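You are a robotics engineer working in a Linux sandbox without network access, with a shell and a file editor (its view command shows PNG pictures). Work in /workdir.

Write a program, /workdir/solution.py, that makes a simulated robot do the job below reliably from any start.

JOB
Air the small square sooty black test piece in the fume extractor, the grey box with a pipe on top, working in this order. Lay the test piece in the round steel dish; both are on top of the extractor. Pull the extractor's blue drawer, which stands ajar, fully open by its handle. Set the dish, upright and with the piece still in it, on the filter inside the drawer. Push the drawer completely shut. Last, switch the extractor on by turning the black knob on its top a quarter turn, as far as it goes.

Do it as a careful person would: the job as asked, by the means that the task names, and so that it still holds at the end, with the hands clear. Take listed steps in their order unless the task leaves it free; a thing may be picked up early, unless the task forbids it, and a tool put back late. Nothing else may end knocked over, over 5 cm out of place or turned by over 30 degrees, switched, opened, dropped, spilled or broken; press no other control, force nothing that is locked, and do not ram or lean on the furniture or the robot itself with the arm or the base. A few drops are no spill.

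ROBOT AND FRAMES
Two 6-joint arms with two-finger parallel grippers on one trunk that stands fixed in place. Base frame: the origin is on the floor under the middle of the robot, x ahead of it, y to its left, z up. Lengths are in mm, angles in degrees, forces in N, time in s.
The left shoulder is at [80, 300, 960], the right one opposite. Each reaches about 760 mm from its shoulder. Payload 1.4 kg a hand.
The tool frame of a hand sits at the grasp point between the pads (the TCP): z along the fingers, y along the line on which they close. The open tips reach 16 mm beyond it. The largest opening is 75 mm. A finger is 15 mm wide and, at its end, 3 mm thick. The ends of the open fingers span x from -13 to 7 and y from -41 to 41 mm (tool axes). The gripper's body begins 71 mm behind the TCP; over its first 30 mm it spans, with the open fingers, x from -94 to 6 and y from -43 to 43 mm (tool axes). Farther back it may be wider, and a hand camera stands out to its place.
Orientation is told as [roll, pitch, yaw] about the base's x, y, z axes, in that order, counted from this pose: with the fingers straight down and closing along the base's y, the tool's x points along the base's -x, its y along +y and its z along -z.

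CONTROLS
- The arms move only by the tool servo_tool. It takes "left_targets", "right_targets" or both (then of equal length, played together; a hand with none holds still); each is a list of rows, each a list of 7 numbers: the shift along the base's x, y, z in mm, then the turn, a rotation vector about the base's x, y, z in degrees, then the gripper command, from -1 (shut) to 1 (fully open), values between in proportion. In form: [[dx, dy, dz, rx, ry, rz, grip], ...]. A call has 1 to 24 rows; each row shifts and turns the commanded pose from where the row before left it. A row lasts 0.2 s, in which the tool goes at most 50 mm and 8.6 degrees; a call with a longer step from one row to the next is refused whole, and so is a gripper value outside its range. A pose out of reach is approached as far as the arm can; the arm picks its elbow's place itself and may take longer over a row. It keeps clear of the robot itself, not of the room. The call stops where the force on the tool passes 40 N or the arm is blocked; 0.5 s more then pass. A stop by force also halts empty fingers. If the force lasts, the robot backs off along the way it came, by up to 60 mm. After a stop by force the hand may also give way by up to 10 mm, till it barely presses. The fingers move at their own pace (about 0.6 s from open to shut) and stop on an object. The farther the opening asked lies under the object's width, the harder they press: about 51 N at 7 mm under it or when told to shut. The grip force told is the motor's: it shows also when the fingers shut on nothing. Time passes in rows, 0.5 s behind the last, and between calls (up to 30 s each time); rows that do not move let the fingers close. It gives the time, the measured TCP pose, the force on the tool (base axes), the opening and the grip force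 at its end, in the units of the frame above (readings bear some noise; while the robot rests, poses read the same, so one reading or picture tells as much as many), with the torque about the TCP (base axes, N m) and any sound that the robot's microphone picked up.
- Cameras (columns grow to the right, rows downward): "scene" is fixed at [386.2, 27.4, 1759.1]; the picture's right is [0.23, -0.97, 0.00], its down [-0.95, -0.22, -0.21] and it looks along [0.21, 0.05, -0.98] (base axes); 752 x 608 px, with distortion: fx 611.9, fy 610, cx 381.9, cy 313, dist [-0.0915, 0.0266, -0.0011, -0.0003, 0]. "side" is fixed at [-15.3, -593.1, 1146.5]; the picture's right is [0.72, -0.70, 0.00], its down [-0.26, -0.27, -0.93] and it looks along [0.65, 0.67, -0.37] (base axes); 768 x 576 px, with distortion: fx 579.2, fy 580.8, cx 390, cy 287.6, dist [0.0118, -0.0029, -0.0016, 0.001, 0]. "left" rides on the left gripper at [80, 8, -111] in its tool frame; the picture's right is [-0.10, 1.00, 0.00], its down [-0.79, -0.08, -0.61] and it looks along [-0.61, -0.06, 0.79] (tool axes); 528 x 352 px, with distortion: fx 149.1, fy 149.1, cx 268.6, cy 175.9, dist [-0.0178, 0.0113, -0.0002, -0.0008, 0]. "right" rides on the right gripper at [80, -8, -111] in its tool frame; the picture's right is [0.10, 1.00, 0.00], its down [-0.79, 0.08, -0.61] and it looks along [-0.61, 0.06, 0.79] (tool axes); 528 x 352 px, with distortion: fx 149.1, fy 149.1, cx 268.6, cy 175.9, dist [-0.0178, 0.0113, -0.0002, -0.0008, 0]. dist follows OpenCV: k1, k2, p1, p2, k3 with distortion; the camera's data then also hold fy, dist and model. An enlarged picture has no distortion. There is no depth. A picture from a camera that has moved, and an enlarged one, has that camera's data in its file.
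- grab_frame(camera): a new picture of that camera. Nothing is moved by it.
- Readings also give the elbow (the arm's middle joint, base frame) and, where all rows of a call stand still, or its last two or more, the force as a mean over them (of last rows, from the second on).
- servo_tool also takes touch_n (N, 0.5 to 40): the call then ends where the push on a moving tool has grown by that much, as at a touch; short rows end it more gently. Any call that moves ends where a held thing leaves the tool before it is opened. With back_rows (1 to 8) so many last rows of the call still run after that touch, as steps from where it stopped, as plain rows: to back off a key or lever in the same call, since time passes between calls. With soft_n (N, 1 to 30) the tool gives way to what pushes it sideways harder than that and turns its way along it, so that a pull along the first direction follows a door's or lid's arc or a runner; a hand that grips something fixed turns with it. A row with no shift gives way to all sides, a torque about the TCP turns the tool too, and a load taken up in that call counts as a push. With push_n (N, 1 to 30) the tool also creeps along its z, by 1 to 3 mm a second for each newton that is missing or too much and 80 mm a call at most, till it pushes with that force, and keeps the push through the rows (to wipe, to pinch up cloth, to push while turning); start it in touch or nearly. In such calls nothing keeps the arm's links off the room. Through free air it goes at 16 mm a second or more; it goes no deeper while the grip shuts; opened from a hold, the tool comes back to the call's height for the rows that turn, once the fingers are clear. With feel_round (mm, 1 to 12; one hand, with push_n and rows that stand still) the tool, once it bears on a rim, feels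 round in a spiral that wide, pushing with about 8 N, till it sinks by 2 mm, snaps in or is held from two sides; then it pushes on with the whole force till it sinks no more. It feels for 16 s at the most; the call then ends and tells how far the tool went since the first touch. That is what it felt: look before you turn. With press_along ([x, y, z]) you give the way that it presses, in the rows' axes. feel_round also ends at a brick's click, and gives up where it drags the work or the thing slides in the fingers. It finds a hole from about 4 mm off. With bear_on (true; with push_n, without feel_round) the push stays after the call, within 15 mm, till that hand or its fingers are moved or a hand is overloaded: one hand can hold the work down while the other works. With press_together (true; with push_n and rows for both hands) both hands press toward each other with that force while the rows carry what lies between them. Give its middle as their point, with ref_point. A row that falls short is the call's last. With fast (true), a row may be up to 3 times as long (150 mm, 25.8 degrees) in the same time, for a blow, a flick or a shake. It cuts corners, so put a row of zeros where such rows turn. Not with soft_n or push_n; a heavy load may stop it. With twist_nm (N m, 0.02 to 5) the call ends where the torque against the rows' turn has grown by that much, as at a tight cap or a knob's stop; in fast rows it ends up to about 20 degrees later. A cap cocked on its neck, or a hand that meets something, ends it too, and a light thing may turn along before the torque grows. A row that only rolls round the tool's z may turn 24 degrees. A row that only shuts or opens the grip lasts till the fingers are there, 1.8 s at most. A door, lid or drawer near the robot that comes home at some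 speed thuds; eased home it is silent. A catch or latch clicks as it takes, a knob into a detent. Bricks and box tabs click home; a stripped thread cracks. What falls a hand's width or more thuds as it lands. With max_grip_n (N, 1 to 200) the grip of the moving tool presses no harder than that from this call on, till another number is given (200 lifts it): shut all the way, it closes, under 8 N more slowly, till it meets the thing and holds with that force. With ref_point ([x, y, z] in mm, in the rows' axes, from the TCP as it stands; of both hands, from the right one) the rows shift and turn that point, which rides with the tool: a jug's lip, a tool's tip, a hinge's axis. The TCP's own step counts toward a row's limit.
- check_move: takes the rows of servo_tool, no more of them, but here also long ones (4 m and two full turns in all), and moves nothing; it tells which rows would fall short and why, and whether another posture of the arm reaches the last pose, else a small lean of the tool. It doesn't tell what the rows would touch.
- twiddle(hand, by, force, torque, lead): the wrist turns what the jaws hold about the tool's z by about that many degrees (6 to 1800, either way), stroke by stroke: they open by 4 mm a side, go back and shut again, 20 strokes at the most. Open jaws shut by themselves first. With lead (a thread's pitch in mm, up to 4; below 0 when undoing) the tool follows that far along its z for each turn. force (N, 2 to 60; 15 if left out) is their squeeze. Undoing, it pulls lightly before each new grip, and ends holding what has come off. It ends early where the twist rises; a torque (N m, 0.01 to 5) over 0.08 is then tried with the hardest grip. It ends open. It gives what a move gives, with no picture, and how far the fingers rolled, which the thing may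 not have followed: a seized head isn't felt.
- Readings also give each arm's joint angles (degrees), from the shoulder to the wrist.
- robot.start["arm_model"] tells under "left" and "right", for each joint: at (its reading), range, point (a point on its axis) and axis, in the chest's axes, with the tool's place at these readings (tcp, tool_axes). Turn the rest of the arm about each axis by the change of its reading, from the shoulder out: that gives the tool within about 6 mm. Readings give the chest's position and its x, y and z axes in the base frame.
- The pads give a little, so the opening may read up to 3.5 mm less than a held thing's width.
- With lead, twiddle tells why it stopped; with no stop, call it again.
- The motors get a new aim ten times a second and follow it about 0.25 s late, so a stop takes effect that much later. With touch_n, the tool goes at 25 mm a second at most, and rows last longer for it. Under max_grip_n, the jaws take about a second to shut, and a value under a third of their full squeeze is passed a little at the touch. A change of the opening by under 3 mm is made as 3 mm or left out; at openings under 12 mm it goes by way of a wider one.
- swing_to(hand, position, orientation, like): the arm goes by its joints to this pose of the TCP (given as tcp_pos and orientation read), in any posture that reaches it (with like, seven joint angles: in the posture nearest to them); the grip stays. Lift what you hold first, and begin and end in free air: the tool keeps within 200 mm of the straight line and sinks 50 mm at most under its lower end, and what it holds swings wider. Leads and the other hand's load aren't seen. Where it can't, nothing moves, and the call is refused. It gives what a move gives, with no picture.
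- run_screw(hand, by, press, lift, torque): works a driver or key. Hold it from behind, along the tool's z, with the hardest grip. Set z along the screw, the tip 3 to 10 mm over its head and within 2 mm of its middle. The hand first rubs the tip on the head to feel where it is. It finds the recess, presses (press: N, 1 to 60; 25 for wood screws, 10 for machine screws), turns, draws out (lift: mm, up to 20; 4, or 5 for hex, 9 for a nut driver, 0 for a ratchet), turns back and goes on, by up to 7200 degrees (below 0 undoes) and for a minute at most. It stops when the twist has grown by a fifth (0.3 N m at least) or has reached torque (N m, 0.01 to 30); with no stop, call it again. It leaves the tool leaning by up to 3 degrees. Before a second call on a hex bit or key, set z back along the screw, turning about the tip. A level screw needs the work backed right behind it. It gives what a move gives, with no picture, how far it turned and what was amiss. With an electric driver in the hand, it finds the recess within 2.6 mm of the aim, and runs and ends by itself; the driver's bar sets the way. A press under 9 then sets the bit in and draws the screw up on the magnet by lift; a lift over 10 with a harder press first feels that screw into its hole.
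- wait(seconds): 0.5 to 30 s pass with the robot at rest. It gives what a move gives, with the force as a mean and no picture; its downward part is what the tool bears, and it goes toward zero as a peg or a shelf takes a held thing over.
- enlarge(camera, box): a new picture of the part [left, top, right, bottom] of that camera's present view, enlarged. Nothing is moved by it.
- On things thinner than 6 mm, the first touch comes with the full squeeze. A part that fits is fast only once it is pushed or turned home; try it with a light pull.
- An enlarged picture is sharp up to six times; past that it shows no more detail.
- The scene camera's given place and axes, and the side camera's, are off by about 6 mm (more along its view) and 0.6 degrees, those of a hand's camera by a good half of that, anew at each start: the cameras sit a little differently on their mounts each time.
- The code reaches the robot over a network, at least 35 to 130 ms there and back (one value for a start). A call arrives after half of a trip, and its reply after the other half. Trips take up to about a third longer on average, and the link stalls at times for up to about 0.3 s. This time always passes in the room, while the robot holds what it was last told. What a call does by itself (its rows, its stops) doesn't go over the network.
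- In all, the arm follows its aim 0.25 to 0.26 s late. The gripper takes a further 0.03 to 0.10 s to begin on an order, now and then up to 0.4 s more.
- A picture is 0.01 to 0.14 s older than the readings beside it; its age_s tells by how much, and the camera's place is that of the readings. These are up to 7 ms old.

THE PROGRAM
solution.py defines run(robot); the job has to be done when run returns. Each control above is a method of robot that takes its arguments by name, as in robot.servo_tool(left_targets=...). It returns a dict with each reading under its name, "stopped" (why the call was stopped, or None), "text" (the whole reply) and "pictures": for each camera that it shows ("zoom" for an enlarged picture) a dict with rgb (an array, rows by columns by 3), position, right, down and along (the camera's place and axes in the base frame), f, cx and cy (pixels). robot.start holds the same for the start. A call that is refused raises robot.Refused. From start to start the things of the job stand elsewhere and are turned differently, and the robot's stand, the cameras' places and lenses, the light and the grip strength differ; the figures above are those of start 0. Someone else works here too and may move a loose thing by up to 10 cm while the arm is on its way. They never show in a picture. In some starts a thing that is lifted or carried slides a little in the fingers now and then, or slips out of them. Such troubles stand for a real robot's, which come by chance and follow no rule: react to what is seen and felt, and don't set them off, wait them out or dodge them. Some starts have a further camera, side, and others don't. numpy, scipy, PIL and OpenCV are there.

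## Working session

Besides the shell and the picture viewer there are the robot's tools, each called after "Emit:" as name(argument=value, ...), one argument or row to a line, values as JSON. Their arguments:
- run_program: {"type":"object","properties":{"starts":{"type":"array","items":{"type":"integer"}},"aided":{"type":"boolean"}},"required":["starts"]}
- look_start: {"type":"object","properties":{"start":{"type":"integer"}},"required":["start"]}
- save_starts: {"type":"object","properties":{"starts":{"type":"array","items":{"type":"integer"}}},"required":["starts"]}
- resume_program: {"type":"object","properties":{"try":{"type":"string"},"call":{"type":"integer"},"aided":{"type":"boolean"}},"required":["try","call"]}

Start 0 reads:
t: 0.0
left_tcp_pos: [394.1, 297.3, 891.4]
left_orientation: [-0.5, 0.7, -0.6]
left_ft_force: [-0.2, 0.4, -0.8]
left_torque: [0.0, 0.01, -0.02]
left_opening: 75.1
left_finger_force: 0.0
left_joint angles: [0.3, 26.4, 0.0, 92.4, 61.9, 89.5, -0.4]
left_elbow: [197.0, 299.0, 1196.0]
right_tcp_pos: [397.0, -303.2, 884.5]
right_orientation: [-0.5, -0.1, 0.0]
right_ft_force: [-0.5, 0.4, -0.1]
right_torque: [0.01, -0.02, -0.01]
right_opening: 75.1
right_finger_force: 0.1
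right_joint angles: [-0.3, 26.7, 0.0, 93.4, 59.8, 90.5, -0.3]
right_elbow: [198.8, -301.0, 1196.1]
chest position: [-0.1, -0.1, 959.9]
chest axes: [[1.0, 0.0, 0.0], [0.0, 1.0, 0.0], [0.0, 0.0, 1.0]]
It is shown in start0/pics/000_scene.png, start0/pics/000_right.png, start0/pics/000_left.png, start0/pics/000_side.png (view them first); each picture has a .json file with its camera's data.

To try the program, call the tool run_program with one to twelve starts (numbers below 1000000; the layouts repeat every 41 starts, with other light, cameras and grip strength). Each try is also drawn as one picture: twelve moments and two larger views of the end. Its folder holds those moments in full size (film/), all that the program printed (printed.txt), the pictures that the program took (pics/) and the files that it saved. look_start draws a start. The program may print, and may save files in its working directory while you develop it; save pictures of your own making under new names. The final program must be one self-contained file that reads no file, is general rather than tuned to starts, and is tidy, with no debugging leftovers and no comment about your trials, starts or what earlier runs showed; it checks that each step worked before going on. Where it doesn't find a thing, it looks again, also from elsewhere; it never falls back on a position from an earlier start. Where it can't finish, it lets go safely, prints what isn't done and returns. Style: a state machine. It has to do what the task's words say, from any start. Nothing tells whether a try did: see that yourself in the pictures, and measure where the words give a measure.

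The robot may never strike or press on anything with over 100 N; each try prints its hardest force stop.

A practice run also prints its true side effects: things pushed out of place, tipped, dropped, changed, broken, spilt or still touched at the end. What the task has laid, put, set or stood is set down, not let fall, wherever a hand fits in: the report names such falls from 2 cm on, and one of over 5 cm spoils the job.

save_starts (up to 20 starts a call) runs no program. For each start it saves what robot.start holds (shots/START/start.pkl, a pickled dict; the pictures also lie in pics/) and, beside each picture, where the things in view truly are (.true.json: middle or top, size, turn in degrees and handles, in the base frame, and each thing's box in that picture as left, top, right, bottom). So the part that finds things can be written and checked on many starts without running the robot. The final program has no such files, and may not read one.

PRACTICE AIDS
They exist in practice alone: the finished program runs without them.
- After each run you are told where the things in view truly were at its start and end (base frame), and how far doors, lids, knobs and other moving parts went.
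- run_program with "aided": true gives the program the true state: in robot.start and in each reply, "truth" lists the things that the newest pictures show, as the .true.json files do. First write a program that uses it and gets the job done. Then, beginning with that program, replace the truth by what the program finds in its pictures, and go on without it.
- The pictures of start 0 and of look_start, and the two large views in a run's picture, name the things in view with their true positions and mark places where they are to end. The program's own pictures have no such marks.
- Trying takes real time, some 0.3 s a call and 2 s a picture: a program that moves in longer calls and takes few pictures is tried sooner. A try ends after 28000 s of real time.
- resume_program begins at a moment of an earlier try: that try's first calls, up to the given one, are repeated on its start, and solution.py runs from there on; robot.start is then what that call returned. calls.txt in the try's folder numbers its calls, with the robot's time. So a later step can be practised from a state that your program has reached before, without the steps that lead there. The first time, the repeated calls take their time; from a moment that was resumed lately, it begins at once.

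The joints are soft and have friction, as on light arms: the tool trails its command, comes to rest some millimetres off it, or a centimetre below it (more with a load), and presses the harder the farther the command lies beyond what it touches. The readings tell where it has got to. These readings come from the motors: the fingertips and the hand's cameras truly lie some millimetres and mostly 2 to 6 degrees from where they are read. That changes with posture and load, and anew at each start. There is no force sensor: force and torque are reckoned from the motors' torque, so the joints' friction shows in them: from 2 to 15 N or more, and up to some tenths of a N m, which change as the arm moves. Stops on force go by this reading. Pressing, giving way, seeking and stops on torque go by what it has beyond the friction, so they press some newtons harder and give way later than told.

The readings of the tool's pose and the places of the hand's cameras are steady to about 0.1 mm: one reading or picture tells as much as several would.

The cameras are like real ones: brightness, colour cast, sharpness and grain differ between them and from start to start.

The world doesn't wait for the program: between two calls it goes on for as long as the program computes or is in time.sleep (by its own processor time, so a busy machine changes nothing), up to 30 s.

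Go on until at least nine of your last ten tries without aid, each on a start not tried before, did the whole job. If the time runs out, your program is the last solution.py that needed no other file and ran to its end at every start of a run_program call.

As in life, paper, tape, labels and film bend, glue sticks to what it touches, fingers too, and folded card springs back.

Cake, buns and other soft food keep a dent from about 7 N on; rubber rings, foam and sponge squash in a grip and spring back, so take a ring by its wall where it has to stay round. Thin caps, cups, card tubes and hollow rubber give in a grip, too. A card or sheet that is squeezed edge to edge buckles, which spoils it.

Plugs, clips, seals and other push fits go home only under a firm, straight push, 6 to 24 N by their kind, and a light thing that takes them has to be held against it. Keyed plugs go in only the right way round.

```bash
cd /workdir; ls -laR . | head -50; for f in start0/pics/*.json; do echo $f; cat $f; echo; done; nproc; python3 -c "import cv2, scipy, numpy; print(cv2.__version__, scipy.__version__, numpy.__version__)"
```

```text
.:
total 16
drwxr-xr-x  4 agent agent 4096 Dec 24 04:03 .
drwxr-xr-x 22 root  root  4096 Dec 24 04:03 ..
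drwxr-xr-x  2 agent agent 4096 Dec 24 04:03 pics
drwxr-xr-x  3 agent agent 4096 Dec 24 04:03 start0

./pics:
total 8
drwxr-xr-x 2 agent agent 4096 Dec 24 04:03 .
drwxr-xr-x 4 agent agent 4096 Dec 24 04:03 ..

./start0:
total 12
drwxr-xr-x 3 agent agent 4096 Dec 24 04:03 .
drwxr-xr-x 4 agent agent 4096 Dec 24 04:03 ..
drwxr-xr-x 2 agent agent 4096 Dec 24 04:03 pics

./start0/pics:
total 1576
drwxr-xr-x 2 agent agent   4096 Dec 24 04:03 .
drwxr-xr-x 3 agent agent   4096 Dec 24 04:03 ..
-rw-r--r-- 1 agent agent    278 Jan  1  1970 000_left.json
-rw-r--r-- 1 agent agent 253689 Jan  1  1970 000_left.png
-rw-r--r-- 1 agent agent    277 Jan  1  1970 000_right.json
-rw-r--r-- 1 agent agent 218378 Jan  1  1970 000_right.png
-rw-r--r-- 1 agent agent    274 Jan  1  1970 000_scene.json
-rw-r--r-- 1 agent agent 564625 Jan  1  1970 000_scene.png
-rw-r--r-- 1 agent agent    275 Jan  1  1970 000_side.json
-rw-r--r-- 1 agent agent 548588 Jan  1  1970 000_side.png
start0/pics/000_left.json
{"position": [314.9, 307.9, 1003.3], "right": [0.1076, 0.9942, -0.0102], "down": [0.7939, -0.0798, 0.6028], "along": [0.5985, -0.0729, -0.7978], "f": 149.1, "cx": 268.6, "cy": 175.9, "fy": 149.1, "dist": [-0.0178, 0.0113, -0.0002, -0.0008, 0], "model": "radial", "age_s": 0.044}
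start0/pics/000_right.json
{"position": [316.2, -310.0, 996.0], "right": [-0.0984, 0.9951, -0.0091], "down": [0.7863, 0.0834, 0.6121], "along": [0.6098, 0.0531, -0.7907], "f": 149.1, "cx": 268.6, "cy": 175.9, "fy": 149.1, "dist": [-0.0178, 0.0113, -0.0002, -0.0008, 0], "model": "radial", "age_s": 0.027}
start0/pics/000_scene.json
{"position": [386.2, 27.4, 1759.1], "right": [0.2273, -0.9738, 0.0], "down": [-0.9511, -0.222, -0.2149], "along": [0.2092, 0.0488, -0.9766], "f": 611.9, "cx": 381.9, "cy": 313.0, "fy": 610.0, "dist": [-0.0915, 0.0266, -0.0011, -0.0003, 0], "model": "radial", "age_s": 0.098}
start0/pics/000_side.json
{"position": [-15.3, -593.1, 1146.5], "right": [0.7178, -0.6963, 0.0], "down": [-0.2608, -0.2688, -0.9272], "along": [0.6456, 0.6655, -0.3745], "f": 579.2, "cx": 390.0, "cy": 287.6, "fy": 580.8, "dist": [0.0118, -0.0029, -0.0016, 0.001, 0], "model": "radial", "age_s": 0.102}
2
4.12.0 1.16.1 2.3.5
```

View /workdir/start0/pics/000_scene.png

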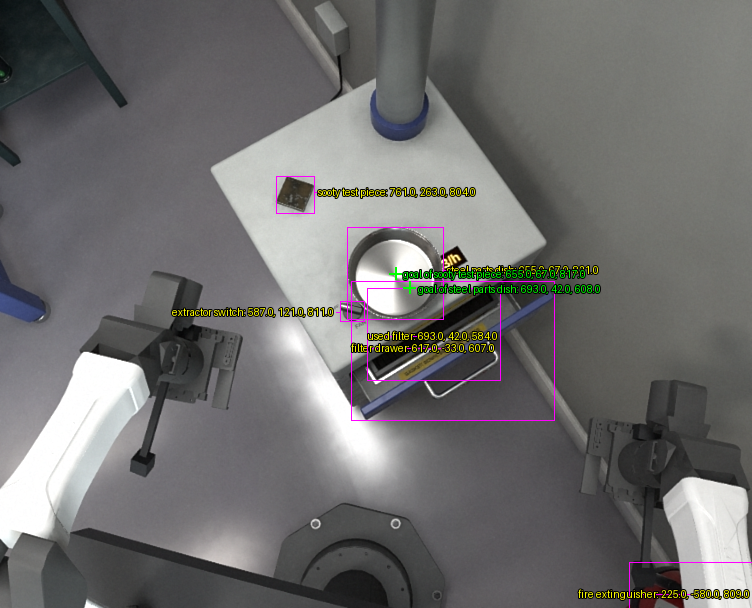

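View /workdir/start0/pics/000_side.png

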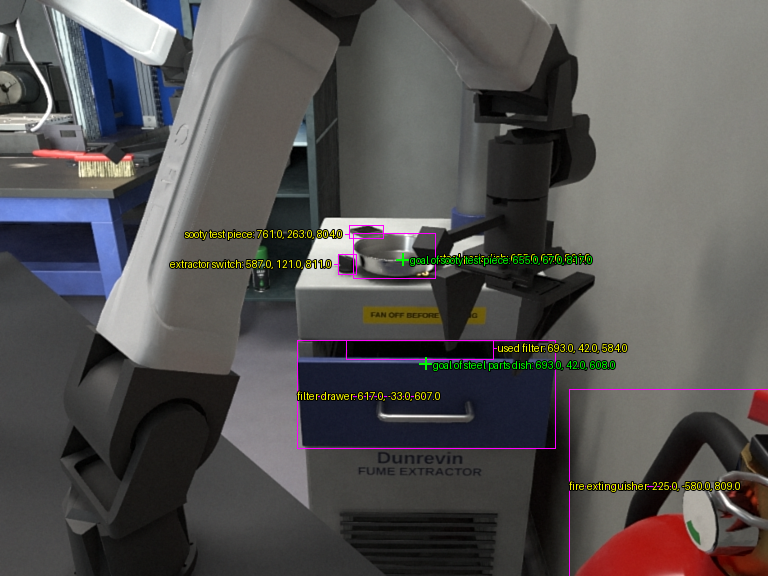

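View /workdir/start0/pics/000_right.png

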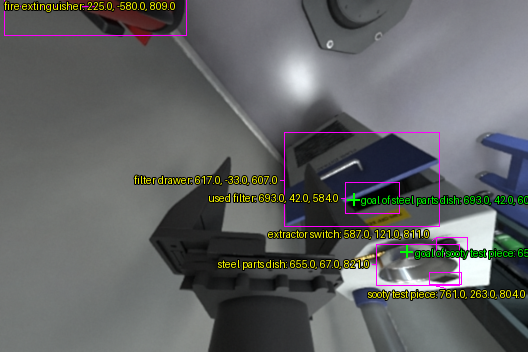

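View /workdir/start0/pics/000_left.png

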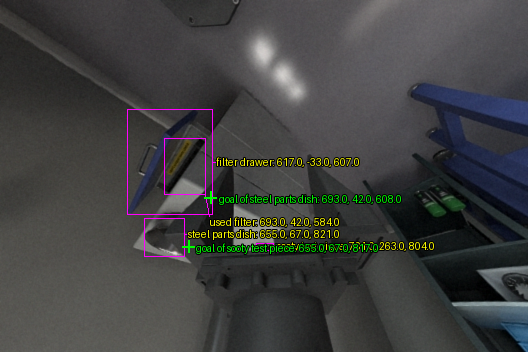

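Emit:
save_starts(
  starts=[0,1,2,3,4,5,6,7,8,9,10,11,12,13,14,15,16,17,18,19],
)

```text
shots/0: start.pkl, pics/000_scene.true.json, pics/000_right.true.json, pics/000_left.true.json, pics/000_side.true.json
shots/1: start.pkl, pics/000_scene.true.json, pics/000_right.true.json, pics/000_left.true.json, pics/000_side.true.json
shots/2: start.pkl, pics/000_scene.true.json, pics/000_right.true.json, pics/000_left.true.json, pics/000_side.true.json
shots/3: start.pkl, pics/000_scene.true.json, pics/000_right.true.json, pics/000_left.true.json
shots/4: start.pkl, pics/000_scene.true.json, pics/000_right.true.json, pics/000_left.true.json, pics/000_side.true.json
shots/5: start.pkl, pics/000_scene.true.json, pics/000_right.true.json, pics/000_left.true.json, pics/000_side.true.json
shots/6: start.pkl, pics/000_scene.true.json, pics/000_right.true.json, pics/000_left.true.json, pics/000_side.true.json
shots/7: start.pkl, pics/000_scene.true.json, pics/000_right.true.json, pics/000_left.true.json, pics/000_side.true.json
shots/8: start.pkl, pics/000_scene.true.json, pics/000_right.true.json, pics/000_left.true.json, pics/000_side.true.json
shots/9: start.pkl, pics/000_scene.true.json, pics/000_right.true.json, pics/000_left.true.json, pics/000_side.true.json
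shots/10: start.pkl, pics/000_scene.true.json, pics/000_right.true.json, pics/000_left.true.json, pics/000_side.true.json
shots/11: start.pkl, pics/000_scene.true.json, pics/000_right.true.json, pics/000_left.true.json
shots/12: start.pkl, pics/000_scene.true.json, pics/000_right.true.json, pics/000_left.true.json, pics/000_side.true.json
shots/13: start.pkl, pics/000_scene.true.json, pics/000_right.true.json, pics/000_left.true.json
shots/14: start.pkl, pics/000_scene.true.json, pics/000_right.true.json, pics/000_left.true.json
shots/15: start.pkl, pics/000_scene.true.json, pics/000_right.true.json, pics/000_left.true.json, pics/000_side.true.json
shots/16: start.pkl, pics/000_scene.true.json, pics/000_right.true.json, pics/000_left.true.json, pics/000_side.true.json
shots/17: start.pkl, pics/000_scene.true.json, pics/000_right.true.json, pics/000_left.true.json, pics/000_side.true.json
shots/18: start.pkl, pics/000_scene.true.json, pics/000_right.true.json, pics/000_left.true.json, pics/000_side.true.json
shots/19: start.pkl, pics/000_scene.true.json, pics/000_right.true.json, pics/000_left.true.json, pics/000_side.true.json
```

```bash
cd /workdir; cat shots/0/pics/000_scene.true.json; echo; ls shots/0/pics; python3 -c "
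import pickle
d=pickle.load(open('shots/0/start.pkl','rb'))
for k,v in d.items():
    if k=='pictures':
        for c,p in v.items(): print(c,{a:(b if a!='rgb' else b.shape) for a,b in p.items()})
    else: print(k,':',v)
"
```

```text
{"time_s": 0.0, "things": [{"name": "sooty test piece", "centre": [761.0, 263.0, 804.0], "size": [50.0, 50.0, 8.0], "yaw": -6.0, "tilt": 0, "foot_top_z": [800.0, 808.0], "box": [276, 176, 314, 213]}, {"name": "steel parts dish", "centre": [655.0, 67.0, 821.0], "size": [150.0, 146.0, 42.0], "yaw": -40.0, "tilt": 0, "foot_top_z": [800.0, 842.0], "box": [347, 227, 443, 319]}, {"name": "filter drawer", "centre": [617.0, -33.0, 607.0], "handles": [[548.0, -103.0, 630.0]], "moves": "slides", "axis": [-0.71, -0.71, 0.0], "now": 60.0, "shut_open": [0.0, 300.0], "box": [351, 281, 554, 420]}, {"name": "used filter", "centre": [693.0, 42.0, 584.0], "size": [280.0, 220.0, 50.0], "yaw": -45.0, "tilt": 0, "foot_top_z": [559.0, 609.0], "box": [367, 288, 500, 380]}, {"name": "extractor switch", "centre": [587.0, 121.0, 811.0], "handles": [[587.0, 120.0, 818.0]], "moves": "turns", "axis": [0.0, 0.0, -1.0], "pivot": [587.0, 120.0, 800.0], "now": 0.0, "shut_open": [0.0, 90.0], "box": [340, 301, 364, 321]}, {"name": "fire extinguisher", "centre": [225.0, -580.0, 809.0], "size": [198.0, 166.0, 507.0], "yaw": -135.0, "tilt": 0, "foot_top_z": [556.0, 1063.0], "handles": [[181.0, -612.0, 991.0]], "box": [629, 562, 774, 630]}]}
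000_left.json
000_left.png
000_left.true.json
000_right.json
000_right.png
000_right.true.json
000_scene.json
000_scene.png
000_scene.true.json
000_side.json
000_side.png
000_side.true.json
stopped : None
text : t: 0.0
left_tcp_pos: [394.1, 297.3, 891.4]
left_orientation: [-0.5, 0.7, -0.6]
left_ft_force: [-0.2, 0.4, -0.8]
left_torque: [0.0, 0.01, -0.02]
left_opening: 75.1
left_finger_force: 0.0
left_joint angles: [0.3, 26.4, 0.0, 92.4, 61.9, 89.5, -0.4]
left_elbow: [197.0, 299.0, 1196.0]
right_tcp_pos: [397.0, -303.2, 884.5]
right_orientation: [-0.5, -0.1, 0.0]
right_ft_force: [-0.5, 0.4, -0.1]
right_torque: [0.01, -0.02, -0.01]
right_opening: 75.1
right_finger_force: 0.1
right_joint angles: [-0.3, 26.7, 0.0, 93.4, 59.8, 90.5, -0.3]
right_elbow: [198.8, -301.0, 1196.1]
chest position: [-0.1, -0.1, 959.9]
chest axes: [[1.0, 0.0, 0.0], [0.0, 1.0, 0.0], [0.0, 0.0, 1.0]]
t : 0.0
left_tcp_pos : [394.1, 297.3, 891.4]
left_orientation : [-0.5, 0.7, -0.6]
left_ft_force : [-0.2, 0.4, -0.8]
left_torque : [0.0, 0.01, -0.02]
left_opening : 75.1
left_finger_force : 0.0
left_joint angles : [0.3, 26.4, 0.0, 92.4, 61.9, 89.5, -0.4]
left_elbow : [197.0, 299.0, 1196.0]
right_tcp_pos : [397.0, -303.2, 884.5]
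right_orientation : [-0.5, -0.1, 0.0]
right_ft_force : [-0.5, 0.4, -0.1]
right_torque : [0.01, -0.02, -0.01]
right_opening : 75.1
right_finger_force : 0.1
right_joint angles : [-0.3, 26.7, 0.0, 93.4, 59.8, 90.5, -0.3]
right_elbow : [198.8, -301.0, 1196.1]
chest position : [-0.1, -0.1, 959.9]
chest axes : [[1.0, 0.0, 0.0], [0.0, 1.0, 0.0], [0.0, 0.0, 1.0]]
scene {'position': array([ 386.2,   27.4, 1759.1]), 'right': array([ 0.2273, -0.9738,  0.    ]), 'down': array([-0.9511, -0.222 , -0.2149]), 'along': array([ 0.2092,  0.0488, -0.9766]), 'f': 611.9, 'cx': 381.9, 'cy': 313.0, 'fy': 610.0, 'dist': array([-0.0915,  0.0266, -0.0011, -0.0003,  0.    ]), 'model': 'radial', 'age_s': 0.098, 'rgb': (608, 752, 3)}
right {'position': array([ 316.2, -310. ,  996. ]), 'right': array([-0.0984,  0.9951, -0.0091]), 'down': array([0.7863, 0.0834, 0.6121]), 'along': array([ 0.6098,  0.0531, -0.7907]), 'f': 149.1, 'cx': 268.6, 'cy': 175.9, 'fy': 149.1, 'dist': array([-0.0178,  0.0113, -0.0002, -0.0008,  0.    ]), 'model': 'radial', 'age_s': 0.027, 'rgb': (352, 528, 3)}
left {'position': array([ 314.9,  307.9, 1003.3]), 'right': array([ 0.1076,  0.9942, -0.0102]), 'down': array([ 0.7939, -0.0798,  0.6028]), 'along': array([ 0.5985, -0.0729, -0.7978]), 'f': 149.1, 'cx': 268.6, 'cy': 175.9, 'fy': 149.1, 'dist': array([-0.0178,  0.0113, -0.0002, -0.0008,  0.    ]), 'model': 'radial', 'age_s': 0.044, 'rgb': (352, 528, 3)}
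side {'position': array([ -15.3, -593.1, 1146.5]), 'right': array([ 0.7178, -0.6963,  0.    ]), 'down': array([-0.2608, -0.2688, -0.9272]), 'along': array([ 0.6456,  0.6655, -0.3745]), 'f': 579.2, 'cx': 390.0, 'cy': 287.6, 'fy': 580.8, 'dist': array([ 0.0118, -0.0029, -0.0016,  0.001 ,  0.    ]), 'model': 'radial', 'age_s': 0.102, 'rgb': (576, 768, 3)}
arm_model : {'left': {'at': [0.27, 26.41, 0.0, 92.37, 61.92, 89.53, -0.35], 'range': [[-148.0, 173.0], [-88.0, 118.0], [0.0, 0.0], [2.0, 175.0], [-88.0, 88.0], [2.0, 178.0], [-118.0, 118.0]], 'point': [[60.0, 300.0, -40.9], [80.0, 299.9, 0.0], [80.0, 299.9, 0.0], [197.4, 299.3, 236.5], [441.0, 298.2, 171.1], [479.6, 298.0, 96.6], [439.7, 297.9, 61.8]], 'axis': [[0.0, 0.0, -1.0], [0.0048, 1.0, 0.0], [0.0, 0.0, 0.0], [0.0048, 1.0, 0.0], [0.0048, 1.0, 0.0], [0.9999, -0.0048, -0.0122], [0.0123, 0.0082, 0.9999]], 'slides': [False, False, False, False, False, False, False], 'tcp': [394.1, 297.3, -68.6], 'tool_axes': [[-0.9999, 0.0109, 0.0122], [0.0108, 0.9999, -0.0083], [-0.0123, -0.0082, -0.9999]]}, 'right': {'at': [-0.28, 26.71, 0.0, 93.4, 59.82, 90.48, -0.3], 'range': [[-148.0, 173.0], [-88.0, 118.0], [0.0, 0.0], [2.0, 175.0], [-88.0, 88.0], [2.0, 178.0], [-118.0, 118.0]], 'point': [[60.0, -300.0, -40.9], [80.0, -300.1, 0.0], [80.0, -300.1, 0.0], [198.6, -300.6, 235.8], [440.7, -301.8, 164.8], [480.3, -302.0, 90.9], [440.8, -302.1, 55.5]], 'axis': [[0.0, 0.0, 1.0], [0.0048, 1.0, 0.0], [0.0, 0.0, 0.0], [0.0048, 1.0, 0.0], [0.0048, 1.0, 0.0], [-1.0, 0.0048, -0.0013], [0.0012, -0.0083, -1.0]], 'slides': [False, False, False, False, False, False, False], 'tcp': [397.0, -303.2, -75.5], 'tool_axes': [[-1.0, -0.0003, -0.0012], [-0.0003, 1.0, -0.0083], [0.0012, -0.0083, -1.0]]}}
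```

```bash
cd /workdir; mkdir -p my; python3 -c "
from PIL import Image, ImageDraw
for g in range(0,20,6):
    W=Image.new('RGB',(3*640,2*520))
    for i in range(g,min(g+6,20)):
        im=Image.open(f'shots/{i}/pics/000_scene.png'); print(i,im.size)
        im=im.resize((640,520)); ImageDraw.Draw(im).text((5,5),str(i),fill=(255,255,0))
        W.paste(im,(((i-g)%3)*640,((i-g)//3)*520))
    W.save(f'my/sheet{g}.png')
"
```

```text
0 (752, 608)
1 (752, 608)
2 (752, 608)
3 (752, 608)
4 (752, 608)
5 (752, 608)
6 (752, 608)
7 (752, 608)
8 (752, 608)
9 (752, 608)
10 (752, 608)
11 (752, 608)
12 (752, 608)
13 (752, 608)
14 (752, 608)
15 (752, 608)
16 (752, 608)
17 (752, 608)
18 (752, 608)
19 (752, 608)
```

View /workdir/my/sheet0.png

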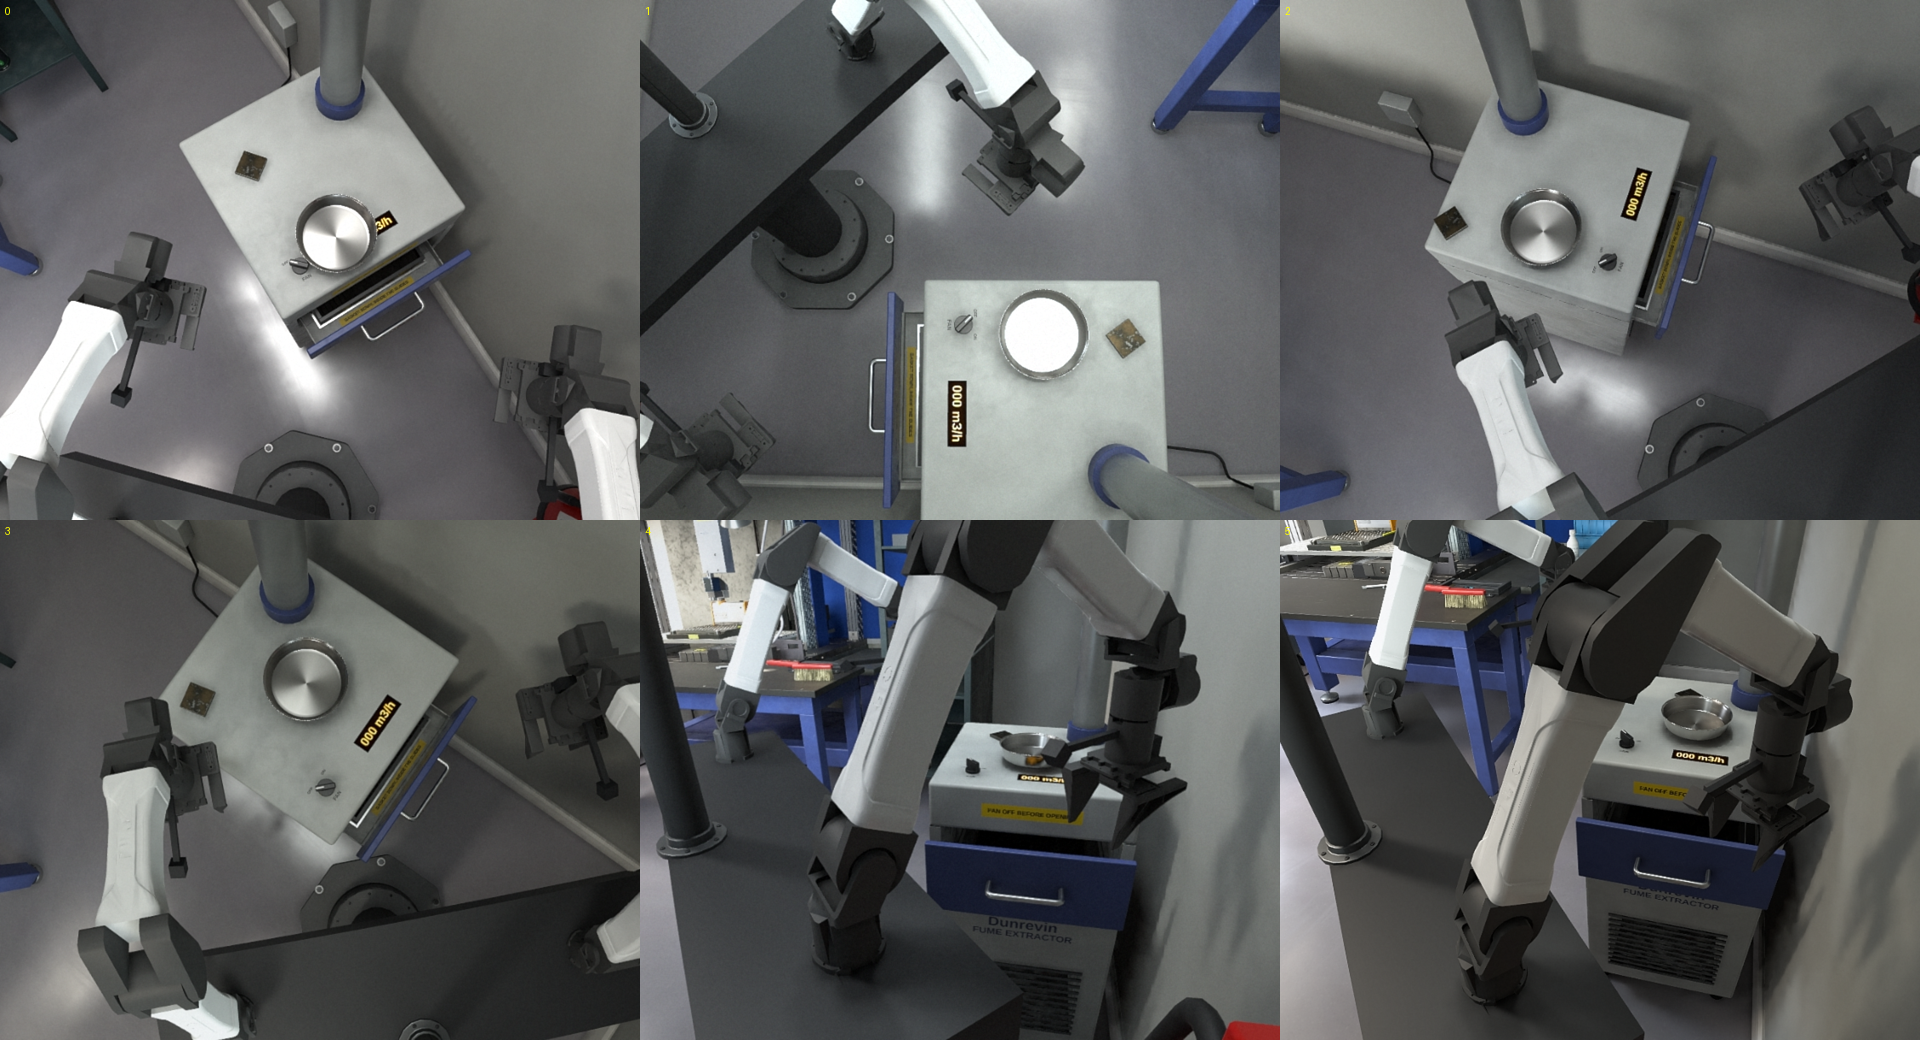

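View /workdir/my/sheet6.png

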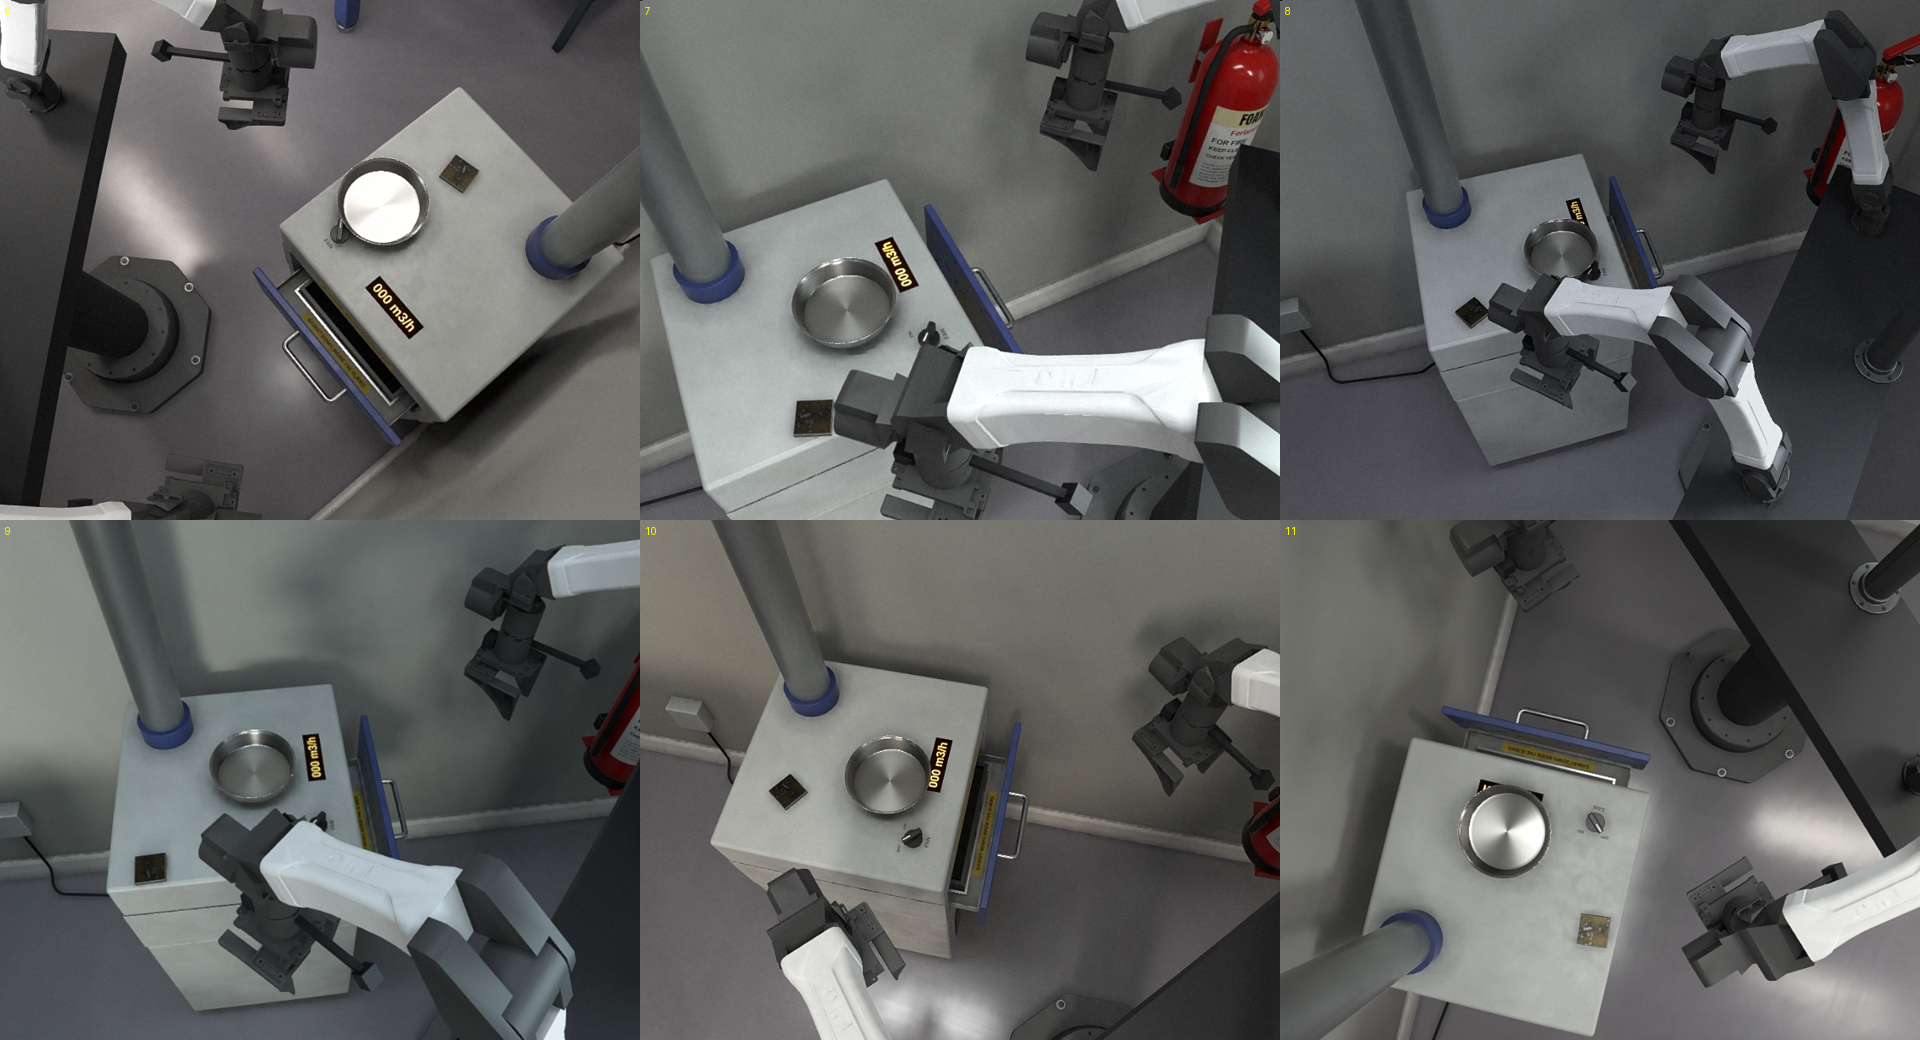

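View /workdir/my/sheet12.png

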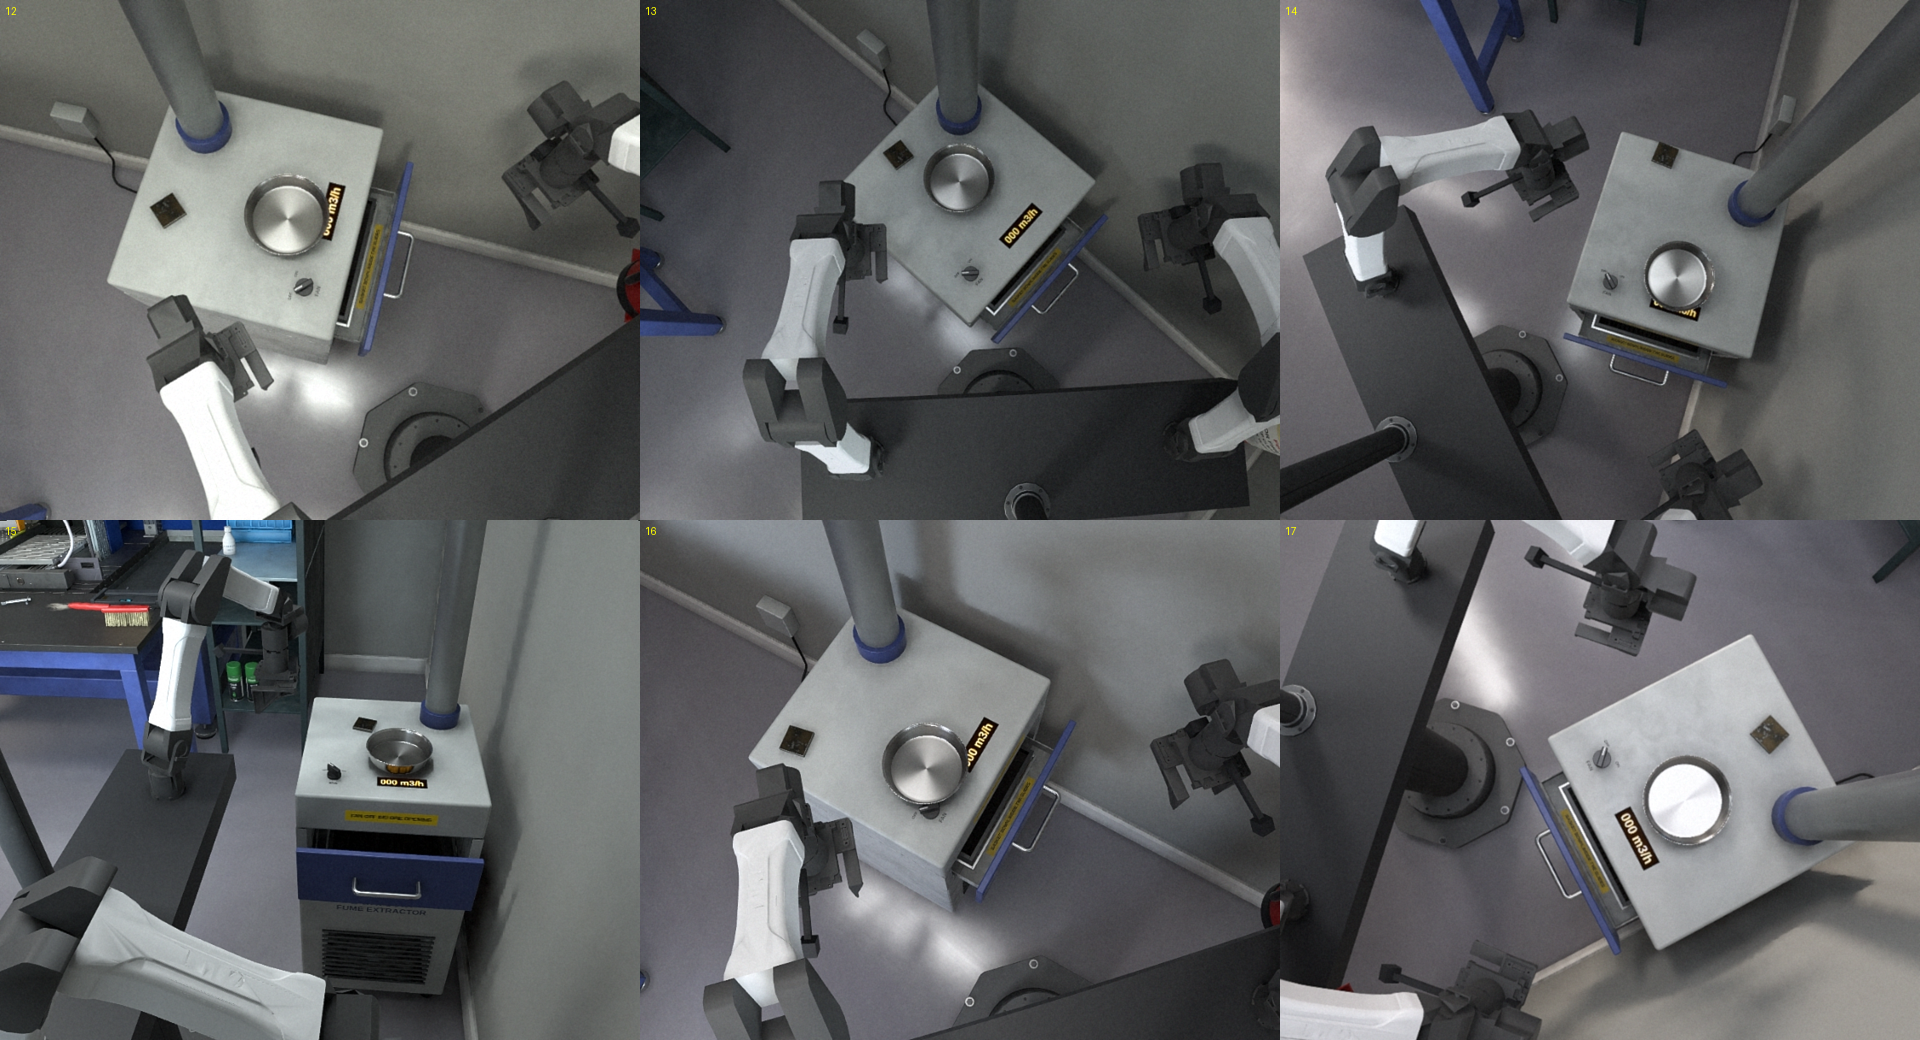

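```bash
cd /workdir; cat > my/truth.py <<'E'
import json,sys,glob,os,pickle
import numpy as np
def truth(i):
    T={}
    for f in sorted(glob.glob(f'/workdir/shots/{i}/pics/*.true.json')):
        for t in json.load(open(f))['things']: T[t['name']]=t
    return T
if __name__=='__main__':
  for i in sorted(int(s) for s in os.listdir('/workdir/shots')):
    if len(sys.argv)>1 and not int(sys.argv[1])<=i<=int(sys.argv[2]): continue
    T=truth(i)
    d=T['filter drawer']; a=np.array(d['axis'][:2]); a/=np.linalg.norm(a); u=np.array([-a[1],a[0]])
    o=np.array(d['handles'][0][:2])-a*d['now']
    L=lambda p:(int((np.array(p[:2])-o)@a),int((np.array(p[:2])-o)@u),int(p[2]))
    p=T['sooty test piece'];s=T['steel parts dish'];k=T['extractor switch'];f=T.get('used filter')
    print(i,'ang',round(np.degrees(np.arctan2(-a[1],-a[0]))),'h',[int(x) for x in d['handles'][0]],d['now'],d['shut_open'][1],'| P',L(p['centre']),p['size'][::2],'| D',L(s['centre']),s['size'],'| K',L(k['pivot']),'| F',f and L(f['centre']),[n for n in T if n not in('filter drawer','sooty test piece','steel parts dish','extractor switch','used filter')])
E
python3 my/truth.py
```

```text
0 ang 45 h [548, -103, 630] 60.0 300.0 | P (-349, -108, 804) [50.0, 8.0] | D (-135, -44, 821) [150.0, 146.0, 42.0] | K (-125, -130, 800) | F (-145, 0, 584) ['fire extinguisher']
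1 ang 45 h [513, -138, 630] 60.0 300.0 | P (-405, -106, 804) [50.0, 8.0] | D (-258, -113, 821) [150.0, 146.0, 42.0] | K (-125, -130, 800) | F (-145, 0, 584) ['fire extinguisher']
2 ang 45 h [513, -138, 630] 60.0 300.0 | P (-439, -148, 804) [50.0, 8.0] | D (-260, -112, 821) [150.0, 146.0, 42.0] | K (-125, -130, 800) | F (-145, 0, 584) ['fire extinguisher']
3 ang 45 h [371, -138, 630] 60.0 300.0 | P (-409, -131, 804) [50.0, 8.0] | D (-262, 4, 821) [150.0, 146.0, 42.0] | K (-125, -130, 800) | F (-145, 0, 584) []
4 ang 45 h [442, -138, 630] 60.0 300.0 | P (-357, -90, 804) [50.0, 8.0] | D (-209, -9, 821) [150.0, 146.0, 42.0] | K (-125, -130, 800) | F (-145, 0, 584) ['fire extinguisher']
5 ang 45 h [442, -138, 630] 60.0 300.0 | P (-368, -28, 804) [50.0, 8.0] | D (-224, -1, 821) [150.0, 146.0, 42.0] | K (-125, -130, 800) | F (-145, 0, 584) ['fire extinguisher']
6 ang 45 h [548, -103, 630] 60.0 300.0 | P (-352, -82, 804) [50.0, 8.0] | D (-208, -121, 821) [150.0, 146.0, 42.0] | K (-125, -130, 800) | F (-145, 0, 584) ['fire extinguisher']
7 ang 45 h [513, -138, 630] 60.0 300.0 | P (-314, -176, 804) [50.0, 8.0] | D (-215, -36, 821) [150.0, 146.0, 42.0] | K (-125, -130, 800) | F (-145, 0, 584) ['fire extinguisher']
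8 ang 45 h [477, -173, 630] 60.0 300.0 | P (-376, -151, 804) [50.0, 8.0] | D (-176, -74, 821) [150.0, 146.0, 42.0] | K (-124, -129, 800) | F (-145, 0, 584) ['fire extinguisher']
9 ang 45 h [513, -138, 630] 60.0 300.0 | P (-401, -178, 804) [50.0, 8.0] | D (-224, -12, 821) [150.0, 146.0, 42.0] | K (-125, -130, 800) | F (-145, 0, 584) ['fire extinguisher']
10 ang 45 h [548, -103, 630] 60.0 300.0 | P (-365, -89, 804) [50.0, 8.0] | D (-190, -35, 821) [150.0, 146.0, 42.0] | K (-125, -130, 800) | F (-145, 0, 584) ['fire extinguisher']
11 ang 45 h [513, -138, 630] 60.0 300.0 | P (-298, -168, 804) [50.0, 8.0] | D (-172, 7, 821) [150.0, 146.0, 42.0] | K (-125, -130, 800) | F (-145, 0, 584) []
12 ang 45 h [477, -103, 630] 60.0 300.0 | P (-403, -53, 804) [50.0, 8.0] | D (-185, -17, 821) [150.0, 146.0, 42.0] | K (-125, -130, 800) | F (-145, 0, 584) ['fire extinguisher']
13 ang 45 h [371, -138, 630] 60.0 300.0 | P (-420, -41, 804) [50.0, 8.0] | D (-276, 1, 821) [150.0, 146.0, 42.0] | K (-125, -130, 800) | F (-145, 0, 584) []
14 ang 45 h [442, -138, 630] 60.0 300.0 | P (-443, -96, 804) [50.0, 8.0] | D (-175, 4, 821) [150.0, 146.0, 42.0] | K (-125, -130, 800) | F (-145, 0, 584) []
15 ang 90 h [510, 265, 630] 60.0 300.0 | P (-336, -68, 804) [50.0, 8.0] | D (-195, 12, 821) [150.0, 146.0, 42.0] | K (-125, -130, 800) | F (-145, 0, 584) ['fire extinguisher']
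16 ang 45 h [477, -103, 630] 60.0 300.0 | P (-408, -137, 804) [50.0, 8.0] | D (-169, -68, 821) [150.0, 146.0, 42.0] | K (-125, -130, 800) | F (-145, 0, 584) ['fire extinguisher']
17 ang 45 h [442, -138, 630] 60.0 300.0 | P (-408, -32, 804) [50.0, 8.0] | D (-217, 0, 821) [150.0, 146.0, 42.0] | K (-125, -130, 800) | F (-145, 0, 584) ['fire extinguisher']
18 ang 45 h [442, -138, 630] 60.0 300.0 | P (-379, -55, 804) [50.0, 8.0] | D (-227, -86, 821) [150.0, 146.0, 42.0] | K (-125, -130, 800) | F (-145, 0, 584) ['fire extinguisher']
19 ang 45 h [442, -138, 630] 60.0 300.0 | P (-367, -9, 804) [50.0, 8.0] | D (-164, -49, 821) [150.0, 146.0, 42.0] | K (-125, -130, 800) | F (-145, 0, 584) ['fire extinguisher']
```

Emit:
save_starts(
  starts=[20,21,22,23,24,25,26,27,28,29,30,31,32,33,34,35,36,37,38,39],
)

```text
shots/20: start.pkl, pics/000_scene.true.json, pics/000_right.true.json, pics/000_left.true.json, pics/000_side.true.json
shots/21: start.pkl, pics/000_scene.true.json, pics/000_right.true.json, pics/000_left.true.json, pics/000_side.true.json
shots/22: start.pkl, pics/000_scene.true.json, pics/000_right.true.json, pics/000_left.true.json
shots/23: start.pkl, pics/000_scene.true.json, pics/000_right.true.json, pics/000_left.true.json, pics/000_side.true.json
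shots/24: start.pkl, pics/000_scene.true.json, pics/000_right.true.json, pics/000_left.true.json
shots/25: start.pkl, pics/000_scene.true.json, pics/000_right.true.json, pics/000_left.true.json
shots/26: start.pkl, pics/000_scene.true.json, pics/000_right.true.json, pics/000_left.true.json, pics/000_side.true.json
shots/27: start.pkl, pics/000_scene.true.json, pics/000_right.true.json, pics/000_left.true.json, pics/000_side.true.json
shots/28: start.pkl, pics/000_scene.true.json, pics/000_right.true.json, pics/000_left.true.json, pics/000_side.true.json
shots/29: start.pkl, pics/000_scene.true.json, pics/000_right.true.json, pics/000_left.true.json, pics/000_side.true.json
shots/30: start.pkl, pics/000_scene.true.json, pics/000_right.true.json, pics/000_left.true.json, pics/000_side.true.json
shots/31: start.pkl, pics/000_scene.true.json, pics/000_right.true.json, pics/000_left.true.json, pics/000_side.true.json
shots/32: start.pkl, pics/000_scene.true.json, pics/000_right.true.json, pics/000_left.true.json, pics/000_side.true.json
shots/33: start.pkl, pics/000_scene.true.json, pics/000_right.true.json, pics/000_left.true.json
shots/34: start.pkl, pics/000_scene.true.json, pics/000_right.true.json, pics/000_left.true.json
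shots/35: start.pkl, pics/000_scene.true.json, pics/000_right.true.json, pics/000_left.true.json
shots/36: start.pkl, pics/000_scene.true.json, pics/000_right.true.json, pics/000_left.true.json, pics/000_side.true.json
shots/37: start.pkl, pics/000_scene.true.json, pics/000_right.true.json, pics/000_left.true.json, pics/000_side.true.json
shots/38: start.pkl, pics/000_scene.true.json, pics/000_right.true.json, pics/000_left.true.json, pics/000_side.true.json
shots/39: start.pkl, pics/000_scene.true.json, pics/000_right.true.json, pics/000_left.true.json, pics/000_side.true.json
```

Emit:
save_starts(
  starts=[40,41,42,43,44,45,46,47,48,49,50,51,52,53,54,55,56,57,58,59],
)

```text
shots/40: start.pkl, pics/000_scene.true.json, pics/000_right.true.json, pics/000_left.true.json, pics/000_side.true.json
shots/41: start.pkl, pics/000_scene.true.json, pics/000_right.true.json, pics/000_left.true.json, pics/000_side.true.json
shots/42: start.pkl, pics/000_scene.true.json, pics/000_right.true.json, pics/000_left.true.json, pics/000_side.true.json
shots/43: start.pkl, pics/000_scene.true.json, pics/000_right.true.json, pics/000_left.true.json, pics/000_side.true.json
shots/44: start.pkl, pics/000_scene.true.json, pics/000_right.true.json, pics/000_left.true.json
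shots/45: start.pkl, pics/000_scene.true.json, pics/000_right.true.json, pics/000_left.true.json
shots/46: start.pkl, pics/000_scene.true.json, pics/000_right.true.json, pics/000_left.true.json, pics/000_side.true.json
shots/47: start.pkl, pics/000_scene.true.json, pics/000_right.true.json, pics/000_left.true.json, pics/000_side.true.json
shots/48: start.pkl, pics/000_scene.true.json, pics/000_right.true.json, pics/000_left.true.json, pics/000_side.true.json
shots/49: start.pkl, pics/000_scene.true.json, pics/000_right.true.json, pics/000_left.true.json, pics/000_side.true.json
shots/50: start.pkl, pics/000_scene.true.json, pics/000_right.true.json, pics/000_left.true.json, pics/000_side.true.json
shots/51: start.pkl, pics/000_scene.true.json, pics/000_right.true.json, pics/000_left.true.json
shots/52: start.pkl, pics/000_scene.true.json, pics/000_right.true.json, pics/000_left.true.json, pics/000_side.true.json
shots/53: start.pkl, pics/000_scene.true.json, pics/000_right.true.json, pics/000_left.true.json
shots/54: start.pkl, pics/000_scene.true.json, pics/000_right.true.json, pics/000_left.true.json
shots/55: start.pkl, pics/000_scene.true.json, pics/000_right.true.json, pics/000_left.true.json, pics/000_side.true.json
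shots/56: start.pkl, pics/000_scene.true.json, pics/000_right.true.json, pics/000_left.true.json, pics/000_side.true.json
shots/57: start.pkl, pics/000_scene.true.json, pics/000_right.true.json, pics/000_left.true.json, pics/000_side.true.json
shots/58: start.pkl, pics/000_scene.true.json, pics/000_right.true.json, pics/000_left.true.json, pics/000_side.true.json
shots/59: start.pkl, pics/000_scene.true.json, pics/000_right.true.json, pics/000_left.true.json
```

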